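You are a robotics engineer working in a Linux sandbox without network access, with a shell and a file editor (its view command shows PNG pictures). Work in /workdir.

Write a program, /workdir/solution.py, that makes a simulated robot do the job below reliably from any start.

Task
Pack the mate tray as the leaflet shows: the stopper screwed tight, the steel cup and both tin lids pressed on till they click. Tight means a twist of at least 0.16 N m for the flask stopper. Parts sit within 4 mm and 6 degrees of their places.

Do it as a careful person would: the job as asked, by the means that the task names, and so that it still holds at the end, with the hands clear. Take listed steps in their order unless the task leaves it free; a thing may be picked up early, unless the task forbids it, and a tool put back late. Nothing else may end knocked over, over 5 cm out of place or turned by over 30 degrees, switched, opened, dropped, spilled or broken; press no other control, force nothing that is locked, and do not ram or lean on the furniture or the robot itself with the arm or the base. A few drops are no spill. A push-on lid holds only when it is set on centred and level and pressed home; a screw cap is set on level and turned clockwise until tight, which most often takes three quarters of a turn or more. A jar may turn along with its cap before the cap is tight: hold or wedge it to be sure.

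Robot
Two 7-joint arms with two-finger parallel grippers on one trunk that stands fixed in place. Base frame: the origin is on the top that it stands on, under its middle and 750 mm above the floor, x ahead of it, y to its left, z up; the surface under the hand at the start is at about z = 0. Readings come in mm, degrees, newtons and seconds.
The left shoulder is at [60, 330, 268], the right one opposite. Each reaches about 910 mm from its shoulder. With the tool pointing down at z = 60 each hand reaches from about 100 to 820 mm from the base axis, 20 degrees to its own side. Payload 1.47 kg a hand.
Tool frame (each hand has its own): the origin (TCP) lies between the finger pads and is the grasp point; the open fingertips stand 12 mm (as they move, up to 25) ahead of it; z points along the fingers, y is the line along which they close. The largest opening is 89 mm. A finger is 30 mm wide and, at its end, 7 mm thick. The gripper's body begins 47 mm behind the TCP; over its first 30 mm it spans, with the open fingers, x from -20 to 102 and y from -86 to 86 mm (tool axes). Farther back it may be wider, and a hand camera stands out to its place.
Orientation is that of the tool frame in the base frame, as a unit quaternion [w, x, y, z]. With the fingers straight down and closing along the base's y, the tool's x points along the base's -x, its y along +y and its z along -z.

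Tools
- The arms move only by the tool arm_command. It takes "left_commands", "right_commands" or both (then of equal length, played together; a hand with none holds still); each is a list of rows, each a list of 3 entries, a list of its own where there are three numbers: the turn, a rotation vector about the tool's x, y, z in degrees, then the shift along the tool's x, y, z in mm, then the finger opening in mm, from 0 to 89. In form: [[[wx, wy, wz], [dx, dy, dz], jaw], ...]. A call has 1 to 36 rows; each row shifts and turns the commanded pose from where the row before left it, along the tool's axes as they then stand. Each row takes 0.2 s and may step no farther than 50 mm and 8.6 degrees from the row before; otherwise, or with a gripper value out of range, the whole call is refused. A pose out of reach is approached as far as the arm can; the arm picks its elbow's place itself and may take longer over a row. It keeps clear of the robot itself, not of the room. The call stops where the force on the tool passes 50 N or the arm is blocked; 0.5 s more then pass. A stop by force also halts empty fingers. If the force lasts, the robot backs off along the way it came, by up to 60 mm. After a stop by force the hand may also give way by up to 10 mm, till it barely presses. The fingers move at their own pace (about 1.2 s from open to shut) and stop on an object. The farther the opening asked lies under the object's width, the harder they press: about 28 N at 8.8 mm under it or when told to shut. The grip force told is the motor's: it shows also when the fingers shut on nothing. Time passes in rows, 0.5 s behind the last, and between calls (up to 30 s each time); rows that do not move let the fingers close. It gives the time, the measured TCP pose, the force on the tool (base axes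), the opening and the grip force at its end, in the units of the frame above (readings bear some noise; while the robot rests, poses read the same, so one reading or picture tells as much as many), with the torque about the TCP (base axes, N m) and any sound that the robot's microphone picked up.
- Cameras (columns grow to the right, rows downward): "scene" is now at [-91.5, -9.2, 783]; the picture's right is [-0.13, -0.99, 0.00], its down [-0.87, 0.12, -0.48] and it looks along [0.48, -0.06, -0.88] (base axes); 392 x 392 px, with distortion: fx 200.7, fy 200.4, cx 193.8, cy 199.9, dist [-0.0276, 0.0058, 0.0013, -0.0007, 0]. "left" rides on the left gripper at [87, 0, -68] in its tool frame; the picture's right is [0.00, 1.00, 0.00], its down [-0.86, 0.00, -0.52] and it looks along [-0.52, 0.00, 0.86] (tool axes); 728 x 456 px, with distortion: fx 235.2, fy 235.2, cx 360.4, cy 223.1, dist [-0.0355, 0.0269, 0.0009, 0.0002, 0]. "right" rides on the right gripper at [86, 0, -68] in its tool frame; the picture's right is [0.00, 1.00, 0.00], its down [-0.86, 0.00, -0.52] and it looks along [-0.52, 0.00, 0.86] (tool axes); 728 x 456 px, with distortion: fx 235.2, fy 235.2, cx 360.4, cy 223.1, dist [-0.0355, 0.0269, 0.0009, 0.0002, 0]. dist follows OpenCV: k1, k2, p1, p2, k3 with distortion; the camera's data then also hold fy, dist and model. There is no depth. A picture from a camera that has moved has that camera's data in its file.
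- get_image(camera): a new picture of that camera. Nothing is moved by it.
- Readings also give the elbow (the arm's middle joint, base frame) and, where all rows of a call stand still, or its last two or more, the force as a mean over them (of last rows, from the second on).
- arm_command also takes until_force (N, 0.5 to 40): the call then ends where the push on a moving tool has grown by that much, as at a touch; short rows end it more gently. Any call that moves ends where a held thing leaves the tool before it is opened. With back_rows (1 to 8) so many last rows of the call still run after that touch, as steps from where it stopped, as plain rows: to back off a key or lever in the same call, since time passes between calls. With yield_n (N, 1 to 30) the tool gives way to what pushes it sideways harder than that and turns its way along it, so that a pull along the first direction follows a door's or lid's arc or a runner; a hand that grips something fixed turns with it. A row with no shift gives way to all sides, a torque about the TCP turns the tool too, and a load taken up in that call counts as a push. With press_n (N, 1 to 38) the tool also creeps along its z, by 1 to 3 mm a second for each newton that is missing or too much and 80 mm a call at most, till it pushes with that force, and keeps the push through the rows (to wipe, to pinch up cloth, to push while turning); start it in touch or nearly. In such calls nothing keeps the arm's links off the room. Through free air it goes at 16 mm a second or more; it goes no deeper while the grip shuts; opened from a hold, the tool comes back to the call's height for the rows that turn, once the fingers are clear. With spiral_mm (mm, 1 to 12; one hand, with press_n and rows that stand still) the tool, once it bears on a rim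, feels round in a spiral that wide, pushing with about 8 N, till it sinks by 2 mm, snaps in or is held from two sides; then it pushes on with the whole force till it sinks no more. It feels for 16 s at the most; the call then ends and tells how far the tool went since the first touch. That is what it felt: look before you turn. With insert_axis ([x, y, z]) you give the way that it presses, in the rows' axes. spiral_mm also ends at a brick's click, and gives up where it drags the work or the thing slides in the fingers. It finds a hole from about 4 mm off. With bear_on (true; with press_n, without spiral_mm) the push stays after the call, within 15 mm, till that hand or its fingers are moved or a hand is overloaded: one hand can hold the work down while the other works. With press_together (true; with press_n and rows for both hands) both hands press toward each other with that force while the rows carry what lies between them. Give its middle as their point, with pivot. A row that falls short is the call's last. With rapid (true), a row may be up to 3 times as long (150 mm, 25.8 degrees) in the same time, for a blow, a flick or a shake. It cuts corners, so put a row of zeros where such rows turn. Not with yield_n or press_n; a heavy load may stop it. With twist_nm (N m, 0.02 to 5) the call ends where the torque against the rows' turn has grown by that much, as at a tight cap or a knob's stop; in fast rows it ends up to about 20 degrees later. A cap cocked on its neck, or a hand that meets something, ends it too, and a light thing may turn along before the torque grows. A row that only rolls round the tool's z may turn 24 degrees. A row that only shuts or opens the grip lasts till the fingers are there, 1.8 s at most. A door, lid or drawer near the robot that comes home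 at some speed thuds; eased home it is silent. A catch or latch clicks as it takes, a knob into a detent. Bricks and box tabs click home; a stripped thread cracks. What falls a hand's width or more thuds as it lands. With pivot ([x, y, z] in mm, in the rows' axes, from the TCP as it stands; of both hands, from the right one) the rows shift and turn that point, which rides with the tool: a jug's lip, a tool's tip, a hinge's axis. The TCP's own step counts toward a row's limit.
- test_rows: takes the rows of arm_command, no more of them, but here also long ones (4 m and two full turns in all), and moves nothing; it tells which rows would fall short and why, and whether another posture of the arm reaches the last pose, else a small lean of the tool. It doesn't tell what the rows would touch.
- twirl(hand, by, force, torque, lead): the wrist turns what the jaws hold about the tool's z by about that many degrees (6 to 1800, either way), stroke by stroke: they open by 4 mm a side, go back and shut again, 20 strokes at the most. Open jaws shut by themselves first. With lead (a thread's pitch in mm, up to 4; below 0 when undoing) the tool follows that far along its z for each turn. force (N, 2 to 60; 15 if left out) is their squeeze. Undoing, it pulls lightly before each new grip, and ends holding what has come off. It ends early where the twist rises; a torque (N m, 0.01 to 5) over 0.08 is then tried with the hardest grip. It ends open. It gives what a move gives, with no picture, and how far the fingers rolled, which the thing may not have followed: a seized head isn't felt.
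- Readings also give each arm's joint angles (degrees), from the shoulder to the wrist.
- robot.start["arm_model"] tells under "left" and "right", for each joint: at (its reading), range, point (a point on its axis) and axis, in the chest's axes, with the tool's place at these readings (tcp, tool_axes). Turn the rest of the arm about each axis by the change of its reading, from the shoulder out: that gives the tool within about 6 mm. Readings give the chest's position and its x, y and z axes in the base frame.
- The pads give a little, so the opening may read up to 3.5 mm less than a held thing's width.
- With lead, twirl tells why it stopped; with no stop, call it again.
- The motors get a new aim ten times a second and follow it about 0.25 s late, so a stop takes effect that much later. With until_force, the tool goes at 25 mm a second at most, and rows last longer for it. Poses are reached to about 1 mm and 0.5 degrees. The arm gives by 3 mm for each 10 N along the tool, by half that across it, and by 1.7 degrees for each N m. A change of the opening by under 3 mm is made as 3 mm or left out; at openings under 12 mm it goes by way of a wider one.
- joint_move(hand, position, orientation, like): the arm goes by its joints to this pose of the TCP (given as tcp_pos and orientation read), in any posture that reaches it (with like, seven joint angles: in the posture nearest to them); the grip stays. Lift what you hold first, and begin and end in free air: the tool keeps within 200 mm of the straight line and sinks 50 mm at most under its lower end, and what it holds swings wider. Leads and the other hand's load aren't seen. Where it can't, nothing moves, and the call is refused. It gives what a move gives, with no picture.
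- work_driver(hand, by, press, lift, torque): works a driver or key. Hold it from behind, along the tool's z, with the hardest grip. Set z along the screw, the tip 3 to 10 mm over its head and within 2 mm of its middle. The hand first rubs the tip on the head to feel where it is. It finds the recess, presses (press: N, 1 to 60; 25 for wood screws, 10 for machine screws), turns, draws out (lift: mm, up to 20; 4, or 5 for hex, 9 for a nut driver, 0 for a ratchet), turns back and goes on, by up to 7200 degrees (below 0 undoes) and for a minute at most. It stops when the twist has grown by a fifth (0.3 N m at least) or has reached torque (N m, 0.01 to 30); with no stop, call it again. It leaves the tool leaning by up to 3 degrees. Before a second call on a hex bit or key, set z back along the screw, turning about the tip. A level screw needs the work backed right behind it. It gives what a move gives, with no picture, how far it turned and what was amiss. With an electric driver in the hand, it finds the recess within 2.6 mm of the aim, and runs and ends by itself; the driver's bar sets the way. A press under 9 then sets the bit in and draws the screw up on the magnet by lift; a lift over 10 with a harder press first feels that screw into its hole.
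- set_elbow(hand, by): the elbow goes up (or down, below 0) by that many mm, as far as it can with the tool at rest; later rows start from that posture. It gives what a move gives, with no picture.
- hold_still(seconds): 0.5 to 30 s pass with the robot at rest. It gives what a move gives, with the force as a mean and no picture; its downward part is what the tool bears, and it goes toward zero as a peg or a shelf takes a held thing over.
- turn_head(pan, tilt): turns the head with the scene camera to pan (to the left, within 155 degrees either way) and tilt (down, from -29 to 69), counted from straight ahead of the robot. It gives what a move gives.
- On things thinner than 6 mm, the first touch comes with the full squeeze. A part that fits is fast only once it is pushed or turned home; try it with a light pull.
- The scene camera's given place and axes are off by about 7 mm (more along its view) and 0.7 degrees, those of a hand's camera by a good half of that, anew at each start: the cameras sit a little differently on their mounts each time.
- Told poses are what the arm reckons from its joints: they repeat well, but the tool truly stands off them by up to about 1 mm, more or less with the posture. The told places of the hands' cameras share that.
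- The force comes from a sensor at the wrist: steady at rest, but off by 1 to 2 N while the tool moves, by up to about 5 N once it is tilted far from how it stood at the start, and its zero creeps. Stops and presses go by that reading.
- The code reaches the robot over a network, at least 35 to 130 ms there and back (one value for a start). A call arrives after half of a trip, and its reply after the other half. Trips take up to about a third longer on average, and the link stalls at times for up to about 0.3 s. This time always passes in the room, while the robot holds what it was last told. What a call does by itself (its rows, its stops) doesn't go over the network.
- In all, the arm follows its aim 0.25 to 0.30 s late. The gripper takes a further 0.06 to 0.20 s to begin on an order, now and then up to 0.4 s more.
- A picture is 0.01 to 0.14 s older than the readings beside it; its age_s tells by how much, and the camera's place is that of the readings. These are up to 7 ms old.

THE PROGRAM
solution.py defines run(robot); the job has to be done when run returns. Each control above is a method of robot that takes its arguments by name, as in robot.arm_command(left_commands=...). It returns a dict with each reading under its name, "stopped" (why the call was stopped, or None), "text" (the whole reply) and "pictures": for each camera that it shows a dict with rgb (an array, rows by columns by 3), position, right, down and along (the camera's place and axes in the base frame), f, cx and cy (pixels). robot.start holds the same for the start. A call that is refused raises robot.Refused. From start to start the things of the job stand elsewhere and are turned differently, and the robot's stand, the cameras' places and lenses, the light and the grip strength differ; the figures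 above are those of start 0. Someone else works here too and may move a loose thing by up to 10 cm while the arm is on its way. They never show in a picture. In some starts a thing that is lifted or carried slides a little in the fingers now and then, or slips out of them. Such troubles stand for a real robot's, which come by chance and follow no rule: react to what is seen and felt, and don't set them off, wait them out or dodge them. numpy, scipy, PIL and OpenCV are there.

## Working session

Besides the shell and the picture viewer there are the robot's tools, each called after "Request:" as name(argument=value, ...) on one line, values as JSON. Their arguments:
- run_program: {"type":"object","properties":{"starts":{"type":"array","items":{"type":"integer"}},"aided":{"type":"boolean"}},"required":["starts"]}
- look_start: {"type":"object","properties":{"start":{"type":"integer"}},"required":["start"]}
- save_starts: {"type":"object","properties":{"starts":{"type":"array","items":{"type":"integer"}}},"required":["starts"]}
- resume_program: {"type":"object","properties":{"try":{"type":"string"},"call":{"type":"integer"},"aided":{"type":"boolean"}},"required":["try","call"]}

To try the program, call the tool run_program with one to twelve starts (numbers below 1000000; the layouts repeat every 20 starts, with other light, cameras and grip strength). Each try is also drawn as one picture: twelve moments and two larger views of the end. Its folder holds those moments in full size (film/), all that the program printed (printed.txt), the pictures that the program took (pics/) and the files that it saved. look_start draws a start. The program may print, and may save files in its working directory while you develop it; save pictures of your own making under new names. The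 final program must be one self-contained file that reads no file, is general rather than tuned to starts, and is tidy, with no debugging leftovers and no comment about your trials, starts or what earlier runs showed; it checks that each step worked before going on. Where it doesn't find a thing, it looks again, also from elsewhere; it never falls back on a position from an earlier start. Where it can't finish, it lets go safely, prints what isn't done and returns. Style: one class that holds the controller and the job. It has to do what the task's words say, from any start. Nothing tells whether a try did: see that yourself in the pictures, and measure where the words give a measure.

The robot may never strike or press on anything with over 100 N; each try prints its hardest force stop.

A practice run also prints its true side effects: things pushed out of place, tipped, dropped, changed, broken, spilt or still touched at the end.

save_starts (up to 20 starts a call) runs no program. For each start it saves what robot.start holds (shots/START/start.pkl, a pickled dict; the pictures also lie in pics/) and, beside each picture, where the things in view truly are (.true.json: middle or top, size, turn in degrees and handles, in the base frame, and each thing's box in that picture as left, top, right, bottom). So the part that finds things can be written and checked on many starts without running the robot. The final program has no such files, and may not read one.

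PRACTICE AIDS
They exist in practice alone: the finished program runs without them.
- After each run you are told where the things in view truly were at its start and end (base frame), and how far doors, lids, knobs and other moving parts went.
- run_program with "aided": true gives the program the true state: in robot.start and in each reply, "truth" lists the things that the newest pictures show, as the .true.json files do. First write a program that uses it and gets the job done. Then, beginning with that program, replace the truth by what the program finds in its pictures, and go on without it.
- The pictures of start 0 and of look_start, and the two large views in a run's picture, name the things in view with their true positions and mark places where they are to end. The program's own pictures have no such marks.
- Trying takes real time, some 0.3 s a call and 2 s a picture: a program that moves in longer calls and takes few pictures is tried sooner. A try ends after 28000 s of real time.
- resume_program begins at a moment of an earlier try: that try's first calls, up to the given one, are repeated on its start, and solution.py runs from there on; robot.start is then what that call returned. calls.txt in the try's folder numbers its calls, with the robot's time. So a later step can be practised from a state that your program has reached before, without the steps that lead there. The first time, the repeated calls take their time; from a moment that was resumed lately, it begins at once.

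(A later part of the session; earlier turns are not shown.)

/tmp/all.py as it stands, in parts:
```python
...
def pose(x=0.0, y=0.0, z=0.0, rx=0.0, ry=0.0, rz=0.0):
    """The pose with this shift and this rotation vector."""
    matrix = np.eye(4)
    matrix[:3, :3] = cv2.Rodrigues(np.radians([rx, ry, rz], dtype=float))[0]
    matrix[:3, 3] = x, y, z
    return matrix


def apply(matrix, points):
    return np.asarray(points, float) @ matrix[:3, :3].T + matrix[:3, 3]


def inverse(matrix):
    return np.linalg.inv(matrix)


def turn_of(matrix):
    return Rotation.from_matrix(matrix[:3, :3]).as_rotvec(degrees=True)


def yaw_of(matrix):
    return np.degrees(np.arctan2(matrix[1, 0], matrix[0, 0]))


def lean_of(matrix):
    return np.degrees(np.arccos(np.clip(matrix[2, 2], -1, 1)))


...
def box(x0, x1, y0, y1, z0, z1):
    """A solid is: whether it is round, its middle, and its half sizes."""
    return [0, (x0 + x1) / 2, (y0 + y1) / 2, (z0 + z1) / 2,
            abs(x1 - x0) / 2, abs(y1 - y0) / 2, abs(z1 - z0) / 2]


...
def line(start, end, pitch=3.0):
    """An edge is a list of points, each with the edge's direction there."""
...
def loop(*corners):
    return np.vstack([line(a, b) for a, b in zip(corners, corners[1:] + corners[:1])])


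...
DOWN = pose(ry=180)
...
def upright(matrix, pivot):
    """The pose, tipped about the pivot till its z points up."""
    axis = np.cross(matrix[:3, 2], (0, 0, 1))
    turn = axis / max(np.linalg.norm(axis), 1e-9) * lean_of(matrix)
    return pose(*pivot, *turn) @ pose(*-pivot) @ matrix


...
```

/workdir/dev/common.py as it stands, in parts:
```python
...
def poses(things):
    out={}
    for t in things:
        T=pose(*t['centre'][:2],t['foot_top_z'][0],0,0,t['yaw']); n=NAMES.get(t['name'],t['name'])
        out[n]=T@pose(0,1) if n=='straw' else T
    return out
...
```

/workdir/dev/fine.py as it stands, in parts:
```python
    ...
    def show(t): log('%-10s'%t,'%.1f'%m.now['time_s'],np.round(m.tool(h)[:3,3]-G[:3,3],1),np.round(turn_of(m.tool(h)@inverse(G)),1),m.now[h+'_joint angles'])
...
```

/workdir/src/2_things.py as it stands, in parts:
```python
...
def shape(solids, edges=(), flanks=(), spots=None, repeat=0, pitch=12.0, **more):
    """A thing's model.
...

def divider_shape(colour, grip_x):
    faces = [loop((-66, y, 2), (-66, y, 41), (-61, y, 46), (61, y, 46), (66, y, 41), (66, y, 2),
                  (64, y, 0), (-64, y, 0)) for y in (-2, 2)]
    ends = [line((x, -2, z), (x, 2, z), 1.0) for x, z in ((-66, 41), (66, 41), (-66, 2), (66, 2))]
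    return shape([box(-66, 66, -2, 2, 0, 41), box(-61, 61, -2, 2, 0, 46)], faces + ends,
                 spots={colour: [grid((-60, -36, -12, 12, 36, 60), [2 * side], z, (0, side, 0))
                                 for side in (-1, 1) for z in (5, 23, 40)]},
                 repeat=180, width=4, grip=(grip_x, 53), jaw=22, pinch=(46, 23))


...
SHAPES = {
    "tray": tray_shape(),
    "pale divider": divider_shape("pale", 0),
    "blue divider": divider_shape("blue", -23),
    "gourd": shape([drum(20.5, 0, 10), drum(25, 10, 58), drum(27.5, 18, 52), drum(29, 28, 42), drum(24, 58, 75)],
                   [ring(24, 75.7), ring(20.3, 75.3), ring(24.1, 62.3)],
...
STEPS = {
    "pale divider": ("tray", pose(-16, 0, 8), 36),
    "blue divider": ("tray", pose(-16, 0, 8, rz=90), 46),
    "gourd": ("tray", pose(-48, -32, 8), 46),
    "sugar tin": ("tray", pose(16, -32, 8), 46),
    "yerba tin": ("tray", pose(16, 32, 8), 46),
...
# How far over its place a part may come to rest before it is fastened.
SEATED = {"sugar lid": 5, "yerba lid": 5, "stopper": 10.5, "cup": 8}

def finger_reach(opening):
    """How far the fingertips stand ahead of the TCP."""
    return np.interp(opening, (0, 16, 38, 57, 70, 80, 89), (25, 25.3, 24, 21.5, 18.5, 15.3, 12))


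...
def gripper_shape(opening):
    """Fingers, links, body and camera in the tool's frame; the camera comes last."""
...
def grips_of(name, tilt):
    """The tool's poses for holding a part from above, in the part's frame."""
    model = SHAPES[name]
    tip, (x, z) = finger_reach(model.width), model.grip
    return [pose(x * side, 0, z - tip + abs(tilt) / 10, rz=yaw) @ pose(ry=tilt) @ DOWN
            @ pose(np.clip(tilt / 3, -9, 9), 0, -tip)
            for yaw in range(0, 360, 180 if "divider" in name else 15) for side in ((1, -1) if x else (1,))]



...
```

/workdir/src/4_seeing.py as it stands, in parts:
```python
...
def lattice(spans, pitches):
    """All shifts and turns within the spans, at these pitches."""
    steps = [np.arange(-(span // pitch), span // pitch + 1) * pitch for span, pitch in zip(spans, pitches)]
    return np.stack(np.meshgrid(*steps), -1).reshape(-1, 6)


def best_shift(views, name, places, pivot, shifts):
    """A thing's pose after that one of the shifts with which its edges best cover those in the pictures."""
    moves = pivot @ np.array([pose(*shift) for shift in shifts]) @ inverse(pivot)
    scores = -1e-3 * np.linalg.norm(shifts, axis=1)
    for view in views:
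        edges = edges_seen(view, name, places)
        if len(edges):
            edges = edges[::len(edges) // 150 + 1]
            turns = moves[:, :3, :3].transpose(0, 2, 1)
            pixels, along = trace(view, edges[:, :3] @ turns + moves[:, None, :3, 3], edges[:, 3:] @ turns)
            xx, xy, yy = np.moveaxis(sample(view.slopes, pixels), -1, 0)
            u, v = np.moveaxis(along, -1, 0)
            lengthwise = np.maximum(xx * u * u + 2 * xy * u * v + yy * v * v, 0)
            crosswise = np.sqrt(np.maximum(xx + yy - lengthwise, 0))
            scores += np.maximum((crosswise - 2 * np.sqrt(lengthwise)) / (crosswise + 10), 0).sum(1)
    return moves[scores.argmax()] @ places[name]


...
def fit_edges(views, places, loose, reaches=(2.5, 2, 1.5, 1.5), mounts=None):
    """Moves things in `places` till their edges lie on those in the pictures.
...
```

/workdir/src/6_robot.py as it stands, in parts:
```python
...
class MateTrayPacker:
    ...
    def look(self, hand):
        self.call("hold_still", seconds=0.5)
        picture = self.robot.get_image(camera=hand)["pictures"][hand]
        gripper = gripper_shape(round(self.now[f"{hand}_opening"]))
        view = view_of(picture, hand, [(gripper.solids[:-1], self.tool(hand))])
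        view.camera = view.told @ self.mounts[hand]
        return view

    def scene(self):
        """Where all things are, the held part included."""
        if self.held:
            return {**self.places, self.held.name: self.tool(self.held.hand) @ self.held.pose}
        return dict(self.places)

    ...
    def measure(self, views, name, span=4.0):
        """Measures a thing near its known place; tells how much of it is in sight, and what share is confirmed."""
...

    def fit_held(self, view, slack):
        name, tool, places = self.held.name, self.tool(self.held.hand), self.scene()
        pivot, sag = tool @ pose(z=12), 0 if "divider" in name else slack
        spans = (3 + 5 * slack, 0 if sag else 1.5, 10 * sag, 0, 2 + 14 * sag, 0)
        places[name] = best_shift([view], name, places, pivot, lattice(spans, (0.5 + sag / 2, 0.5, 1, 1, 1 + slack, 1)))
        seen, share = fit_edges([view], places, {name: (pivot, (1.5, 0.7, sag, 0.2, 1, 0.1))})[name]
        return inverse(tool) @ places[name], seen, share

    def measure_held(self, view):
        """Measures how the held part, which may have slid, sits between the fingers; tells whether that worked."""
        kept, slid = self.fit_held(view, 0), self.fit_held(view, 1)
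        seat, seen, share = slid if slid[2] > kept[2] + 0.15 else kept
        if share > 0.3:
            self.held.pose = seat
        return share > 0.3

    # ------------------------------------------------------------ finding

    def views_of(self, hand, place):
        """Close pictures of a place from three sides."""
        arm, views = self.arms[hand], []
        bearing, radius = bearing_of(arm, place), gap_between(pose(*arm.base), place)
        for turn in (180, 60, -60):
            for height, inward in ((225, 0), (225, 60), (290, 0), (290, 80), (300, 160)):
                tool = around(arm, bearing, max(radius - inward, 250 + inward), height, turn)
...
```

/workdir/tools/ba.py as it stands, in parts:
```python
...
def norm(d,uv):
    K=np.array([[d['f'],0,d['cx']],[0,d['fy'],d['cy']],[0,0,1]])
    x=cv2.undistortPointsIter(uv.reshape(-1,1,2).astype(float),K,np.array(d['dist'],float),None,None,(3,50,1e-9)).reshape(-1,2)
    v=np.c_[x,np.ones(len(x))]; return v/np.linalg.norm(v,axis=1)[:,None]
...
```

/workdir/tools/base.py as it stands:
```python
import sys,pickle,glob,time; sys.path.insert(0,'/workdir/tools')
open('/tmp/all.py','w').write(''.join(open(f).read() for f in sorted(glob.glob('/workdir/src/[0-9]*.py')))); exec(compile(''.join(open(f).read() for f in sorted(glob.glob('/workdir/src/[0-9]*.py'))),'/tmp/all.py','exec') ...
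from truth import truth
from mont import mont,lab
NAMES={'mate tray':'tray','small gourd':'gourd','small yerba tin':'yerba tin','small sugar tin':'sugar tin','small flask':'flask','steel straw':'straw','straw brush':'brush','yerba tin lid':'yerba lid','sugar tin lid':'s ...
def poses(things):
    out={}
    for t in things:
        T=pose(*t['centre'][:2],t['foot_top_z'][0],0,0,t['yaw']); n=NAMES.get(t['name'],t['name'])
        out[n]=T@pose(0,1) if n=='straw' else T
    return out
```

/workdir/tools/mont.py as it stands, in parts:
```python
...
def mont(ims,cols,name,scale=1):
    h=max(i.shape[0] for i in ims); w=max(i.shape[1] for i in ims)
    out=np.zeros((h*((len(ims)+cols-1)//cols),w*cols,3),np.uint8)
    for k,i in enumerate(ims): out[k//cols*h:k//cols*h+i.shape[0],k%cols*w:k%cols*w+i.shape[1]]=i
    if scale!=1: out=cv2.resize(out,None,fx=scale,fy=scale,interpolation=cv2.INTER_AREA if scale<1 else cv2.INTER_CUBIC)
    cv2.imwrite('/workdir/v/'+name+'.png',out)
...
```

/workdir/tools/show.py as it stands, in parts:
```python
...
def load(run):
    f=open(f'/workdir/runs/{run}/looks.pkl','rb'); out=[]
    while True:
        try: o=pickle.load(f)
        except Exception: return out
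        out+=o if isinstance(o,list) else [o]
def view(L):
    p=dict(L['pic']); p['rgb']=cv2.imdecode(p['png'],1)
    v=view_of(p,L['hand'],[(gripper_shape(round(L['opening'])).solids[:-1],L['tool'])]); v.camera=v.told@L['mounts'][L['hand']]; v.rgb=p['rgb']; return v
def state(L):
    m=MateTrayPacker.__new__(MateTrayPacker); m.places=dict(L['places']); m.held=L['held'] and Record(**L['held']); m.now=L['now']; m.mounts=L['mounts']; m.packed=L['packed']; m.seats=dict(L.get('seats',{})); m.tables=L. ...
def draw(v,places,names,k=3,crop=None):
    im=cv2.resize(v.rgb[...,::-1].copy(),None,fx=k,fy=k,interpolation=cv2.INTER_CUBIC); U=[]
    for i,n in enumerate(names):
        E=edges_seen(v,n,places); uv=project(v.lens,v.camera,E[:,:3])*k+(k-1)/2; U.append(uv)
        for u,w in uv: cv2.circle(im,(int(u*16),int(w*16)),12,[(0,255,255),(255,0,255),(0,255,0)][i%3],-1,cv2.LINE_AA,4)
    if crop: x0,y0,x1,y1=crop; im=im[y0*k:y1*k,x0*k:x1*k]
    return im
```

```bash
cd /workdir && rm -rf /tmp/src_029 && cp -r src /tmp/src_029 && python - <<'E'
import re
def sub(f,a,b,n=1):
    s=open('src/'+f).read(); assert s.count(a)>=1,(f,a); assert n!=1 or s.count(a)==1,(f,a,s.count(a)); open('src/'+f,'w').write(s.replace(a,b))
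# --- things
sub('2_things.py','''def divider_shape(colour, grip_x):
    faces = [loop((-66, y, 2), (-66, y, 41), (-61, y, 46), (61, y, 46), (66, y, 41), (66, y, 2),
                  (64, y, 0), (-64, y, 0)) for y in (-2, 2)]
    ends = [line((x, -2, z), (x, 2, z), 1.0) for x, z in ((-66, 41), (66, 41), (-66, 2), (66, 2))]
    return shape([box(-66, 66, -2, 2, 0, 41), box(-61, 61, -2, 2, 0, 46)], faces + ends,
''','''def divider_shape(colour, notched, grip_x):
    faces = [loop((-66, y, 2), (-66, y, 41), (-61, y, 46), (61, y, 46), (66, y, 41), (66, y, 2),
                  (64, y, 0), (-64, y, 0)) for y in (-2, 2)]
    notch = [line((x, y, 23), (x, y, notched), 1.5) for x in (-2.4, 2.4) for y in (-2, 2)]
    ends = [line((side * x, -1.6, z), (side * x, 1.6, z), 0.5) for x, z in ((61, 46), (66, 41), (66, 2))
            for side in (-1, 1)]
    return shape([box(-66, 66, -2, 2, 0, 41), box(-61, 61, -2, 2, 0, 46)], faces + notch + ends,
''')
sub('2_things.py','divider_shape("pale", 0)','divider_shape("pale", 46, 0)')
sub('2_things.py','divider_shape("blue", -23)','divider_shape("blue", 0, -23)')
sub('2_things.py','''    return [pose(x * side, 0, z - tip + abs(tilt) / 10, rz=yaw) @ pose(ry=tilt) @ DOWN
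            @ pose(np.clip(tilt / 3, -9, 9), 0, -tip)
            for yaw in range(0, 360, 180 if "divider" in name else 15) for side in ((1, -1) if x else (1,))]

''','''    return [pose(rz=yaw) @ pose(x, 0, z - tip + abs(tilt) / 10, ry=tilt) @ DOWN
            @ pose(np.clip(tilt / 3, -9, 9), 0, -tip) for yaw in range(0, 360, 180 if "divider" in name else 15)]


def righted(name, place):
    """A part's pose once it is gripped from above: the fingers stand a leaning divider up."""
    if "divider" not in name or lean_of(place) > 35:
        return place
    return place @ pose(z=42, rx=-np.degrees(np.arctan2(place[2, 1], place[2, 2]))) @ pose(z=-42)

''')
sub('2_things.py','"sugar lid": 5, "yerba lid": 5','"sugar lid": 6, "yerba lid": 6')
# --- seeing
sub('4_seeing.py','scores = -1e-3 * np.linalg.norm(shifts, axis=1)','scores = -0.1 * np.linalg.norm(shifts, axis=1)')
# --- robot
s=open('src/6_robot.py').read()
a=s.index('    def fit_held('); b=s.index('    # ------------------------------------------------------------ finding')
s=s[:a]+'''    def measure_held(self, view, spans=(0, 1, 10, 0, 12, 0)):
        """Measures how the held part sits between the fingers, where it may slide down or tip; tells if that worked."""
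        name, tool, places = self.held.name, self.tool(self.held.hand), self.scene()
        pads = tool @ pose(z=finger_reach(self.held.width) - 8)
        pivot = upright(pads @ DOWN, pads[:3, 3])
        places[name] = best_shift([view], name, places, pivot, lattice(spans, (0.5, 0.5, 1, 1, 1, 1)))
        leeway = np.where(spans, (1.5, 0.7, 1, 1, 1, 1), (0.3, 0.3, 0, 0.3, 0.2, 0.1))
        _, share = fit_edges([view], places, {name: (pivot, leeway)})[name]
        if share > 0.3:
            self.held.pose = inverse(tool) @ places[name]
        return share > 0.3

'''+s[b:]
open('src/6_robot.py','w').write(s)
sub('6_robot.py','gripper = gripper_shape(round(self.now[f"{hand}_opening"]))','gripper = gripper_shape(max(round(self.now[f"{hand}_opening"]), 11))')
E
sed -i 's/v=view_of(p,L\[.hand.\],\[(gripper_shape(round(L\[.opening.\])).solids/v=view_of(p,L["hand"],[(gripper_shape(max(11,round(L["opening"]))).solids/' tools/show.py; grep -n "view_of" tools/show.py | cut -c1-120
cat > tools/t_held3.py <<'E'
exec(open('/workdir/tools/show.py').read())
import collections
BACK={v:k for k,v in NAMES.items()}
E=collections.defaultdict(list)
only=sys.argv[1:]
for r in sorted(glob.glob('/workdir/runs/02[79]_*')):
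    run=r.split('/')[-1]; Ls=load(run); held=None
    for i,L in enumerate(Ls):
        if not L['held']: held=None; continue
        n=L['held']['name']
        if only and not any(o in n for o in only): continue
        m=state(L); v=view(L); first=held is None
        if first: held=Record(**L['held']); k=0
        m.held=held; k+=1
        ok=m.measure_held(v,(3,1.5,0,0,1,0)) if first else m.measure_held(v)
        t=L['truth'][BACK.get(n,n)]; T=L['tool']@held.pose; R=pose(rz=yaw_of(L['tool']@DOWN))[:3,:3]
        mid=SHAPES[n].middle if n!='straw' else np.array([0,-1,79.5])
        e=(apply(T,mid)-t['centre'])@R
        host=STEPS[n][0]; hp=m.measure([v],host)[0]; th=poses([L['truth'][BACK.get(host,host)]])[host]; et=(hp@STEPS[n][1]-th@STEPS[n][1])[:3,3]@R
        e[:2]-=et[:2]
        if k==2: E[n].append(np.r_[e,lean_of(T)-t['tilt']])
        if k>1 and k<9 and(np.abs(e[:2]).max()>1.6 or abs(e[2])>2.2 or abs(lean_of(T)-t['tilt'])>2.5 or not ok or t['tilt']>3): print(run[-2:],i,k,n,np.round(e,1),'tilt %.0f/%.0f'%(lean_of(T),t['tilt']),ok)
for n in E: e=np.array(E[n]); print('%12s'%n,'med',np.round(np.median(e,0),1),'mad',np.round(1.5*np.median(np.abs(e-np.median(e,0)),0),1))
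E
time python tools/t_held3.py
```

```text
10:    v=view_of(p,L["hand"],[(gripper_shape(max(11,round(L["opening"]))).solids[:-1],L['tool'])]); v.camera=v.told@L['m
60 31 2 blue divider [1.7 0.5 1.4] tilt 2/1 True
60 64 5 yerba lid [0.7 0.1 0.6] tilt 4/4 True
62 53 2 yerba tin [ 8.5 -3.  -5.2] tilt 2/1 True
62 54 3 yerba tin [ 7.7 -3.  -4.8] tilt 1/1 True
62 55 4 yerba tin [ 7.6 -3.4 -5. ] tilt 2/1 True
62 56 5 yerba tin [ 8.  -2.9 -4.3] tilt 2/0 True
62 57 6 yerba tin [ 7.8 -3.6 -4.3] tilt 1/1 True
62 58 7 yerba tin [ 7.4 -3.  -3.5] tilt 2/1 True
62 59 8 yerba tin [ 8.1 -3.3 -3. ] tilt 1/2 True
62 106 2 stopper [ 0.5 -0.1 -0.3] tilt 0/3 True
62 123 2 straw [-1.1  1.1  6. ] tilt 5/0 True
63 21 2 pale divider [ 1.   1.7 -2.8] tilt 0/0 True
63 55 2 sugar lid [-1.7  0.1  0.8] tilt 0/0 True
65 21 2 pale divider [ 1.9 -0.8  3.6] tilt 4/0 True
65 92 2 straw [-1.4  0.1  0.5] tilt 3/0 True
66 20 2 pale divider [ 0.6 -0.2 -3.7] tilt 1/0 True
66 82 2 stopper [ 1.1  0.  -0.2] tilt 3/0 True
67 21 2 pale divider [ 0.9  1.  -2.3] tilt 1/0 True
67 30 2 blue divider [ 1.7  0.1 -0. ] tilt 0/1 True
67 59 2 sugar lid [-1.  -0.2  0.6] tilt 8/1 True
68 30 2 blue divider [-1.7  0.5  2.6] tilt 3/1 True
69 21 2 pale divider [ 0.2 -0.3 -2.5] tilt 1/1 True
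70 33 5 blue divider [ 0.5 -0.4  1.3] tilt 3/4 True
70 34 6 blue divider [-0.1 -0.6  2.3] tilt 4/4 True
70 35 7 blue divider [-0.1 -0.3  3.9] tilt 7/6 True
70 36 8 blue divider [-0.9 -0.3  5.6] tilt 10/8 True
70 59 2 blue divider [ 0.  -0.4  3.3] tilt 1/2 True
70 105 2 stopper [ 1.2 -0.2 -0.1] tilt 0/3 True
70 123 3 straw [ 0.1 -0.2 -0.2] tilt 5/5 True
70 124 4 straw [-0.2 -0.2 -0.9] tilt 4/4 True
70 125 5 straw [-0.4 -0.8 -2.1] tilt 4/5 True
70 126 6 straw [ 0.1 -0.6  0.2] tilt 6/6 True
70 127 7 straw [-0.7 -1.2 -0.1] tilt 6/6 True
70 128 8 straw [-0.4 -0.1 -0.7] tilt 6/7 True
70 153 2 straw [110.4 125.3 136.8] tilt 6/90 True
70 154 3 straw [111.6 124.3 139.9] tilt 7/90 True
71 62 4 yerba lid [-0.6  0.6  0.4] tilt 4/4 True
72 23 4 pale divider [-0.5 -0.   2.3] tilt 1/1 True
72 32 2 blue divider [ 2.6 -0.2 -2.4] tilt 2/0 True
72 63 3 yerba lid [-0.9 -1.2  0.5] tilt 18/8 True
72 64 4 yerba lid [-3.1 -2.1  0.2] tilt 20/9 True
72 65 5 yerba lid [ 1.1 -0.  -0.9] tilt 9/9 True
72 66 6 yerba lid [ 0.4  0.3 -1. ] tilt 9/9 True
72 67 7 yerba lid [ 0.6 -0.2 -0.4] tilt 9/9 True
72 68 8 yerba lid [-0.3  1.1 -0.3] tilt 10/10 True
73 59 2 sugar lid [0.  0.6 0.5] tilt 4/4 True
pale divider med [ 0.4 -0.1  0.5  0.2] mad [0.5 0.5 0.9 0.2]
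blue divider med [ 0.9  0.1 -0.   0.5] mad [0.9 0.5 0.7 0.4]
       gourd med [ 0.6  0.1 -0.6  0.3] mad [0.3 0.4 0.5 0.2]
   sugar tin med [ 0.  -0.1  0.1  0.3] mad [0.3 0.6 0.3 0.1]
   yerba tin med [ 0.3 -0.1 -0.2  0.2] mad [0.5 0.8 0.3 0.1]
   sugar lid med [-0.1 -0.   0.4 -0.2] mad [0.8 0.4 0.4 0.6]
   yerba lid med [-0.   0.3  0.8 -0.4] mad [0.8 0.5 0.3 0.6]
       flask med [ 0.2 -0.3  0.6  0.2] mad [0.3 0.7 0.4 0.2]
     stopper med [ 0.6  0.2 -0.2 -0.4] mad [0.4 0.2 0.5 1. ]
         cup med [ 0.5  0.2 -0.1 -0.7] mad [0.8 0.4 0.4 0.3]
       brush med [ 0.1 -0.1  0.1  0.1] mad [0.7 0.3 0.4 0.1]
       straw med [-0.5  0.3  0.3 -0.5] mad [0.8 0.6 1.  1. ]
real	0m32.594s
user	0m54.723s
sys	0m1.029s
```

```bash
cd /workdir && diff -r /tmp/src_029 src | grep -cE '^[<>]'; cat > /tmp/t.py <<'E'
exec(open('/workdir/tools/show.py').read())
ims=[]
for run,i in (('63',21),('65',21),('66',20),('72',32),('68',30),('67',30)):
    Ls=load('029_start'+run); held=Record(**Ls[i-1]['held']); n=held.name
    for k in (i-1,i):
        m=state(Ls[k]); m.held=held; v=view(Ls[k]); p0=held.pose
        m.measure_held(v,(3,1.5,0,0,1,0)) if k<i else m.measure_held(v)
        P=pose(z=17); d=inverse(P)@held.pose@inverse(p0)@P; print(run,k,np.round(np.r_[d[:3,3],turn_of(d)],1))
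        ims.append(lab(draw(v,m.scene(),[n],k=3,crop=(345,130,378,410)),run))
mont(ims,12,'a',1)
E
python /tmp/t.py
```

```text
50
63 20 [-0.7  0.9 -0.  -0.1 -1.2 -0. ]
63 21 [ 0.1  0.8  2.6  0.2  1.4 -0.3]
65 20 [ 0.3  0.1 -0.2  0.1 -0.4  0. ]
65 21 [-1.5  0.1 -3.4  0.  -3.5 -0.1]
66 19 [ 0.3 -0.2  0.   0.2 -0.3 -0.1]
66 20 [-0.2 -0.   3.9  0.2  1.  -0. ]
72 31 [-2.3  0.8 -0.   0.   0.5  0.1]
72 32 [ 0.1 -0.2  3.5  0.1 -2.2  0. ]
68 29 [-1.5  1.3 -0.  -0.1 -0.4  0.1]
68 30 [ 0.3 -0.4 -4.1 -0.1  2.9 -0. ]
67 29 [-1.8  0.1  0.  -0.  -0.5  0.1]
67 30 [ 0.3 -0.1  0.   0.2 -0.   0. ]
```

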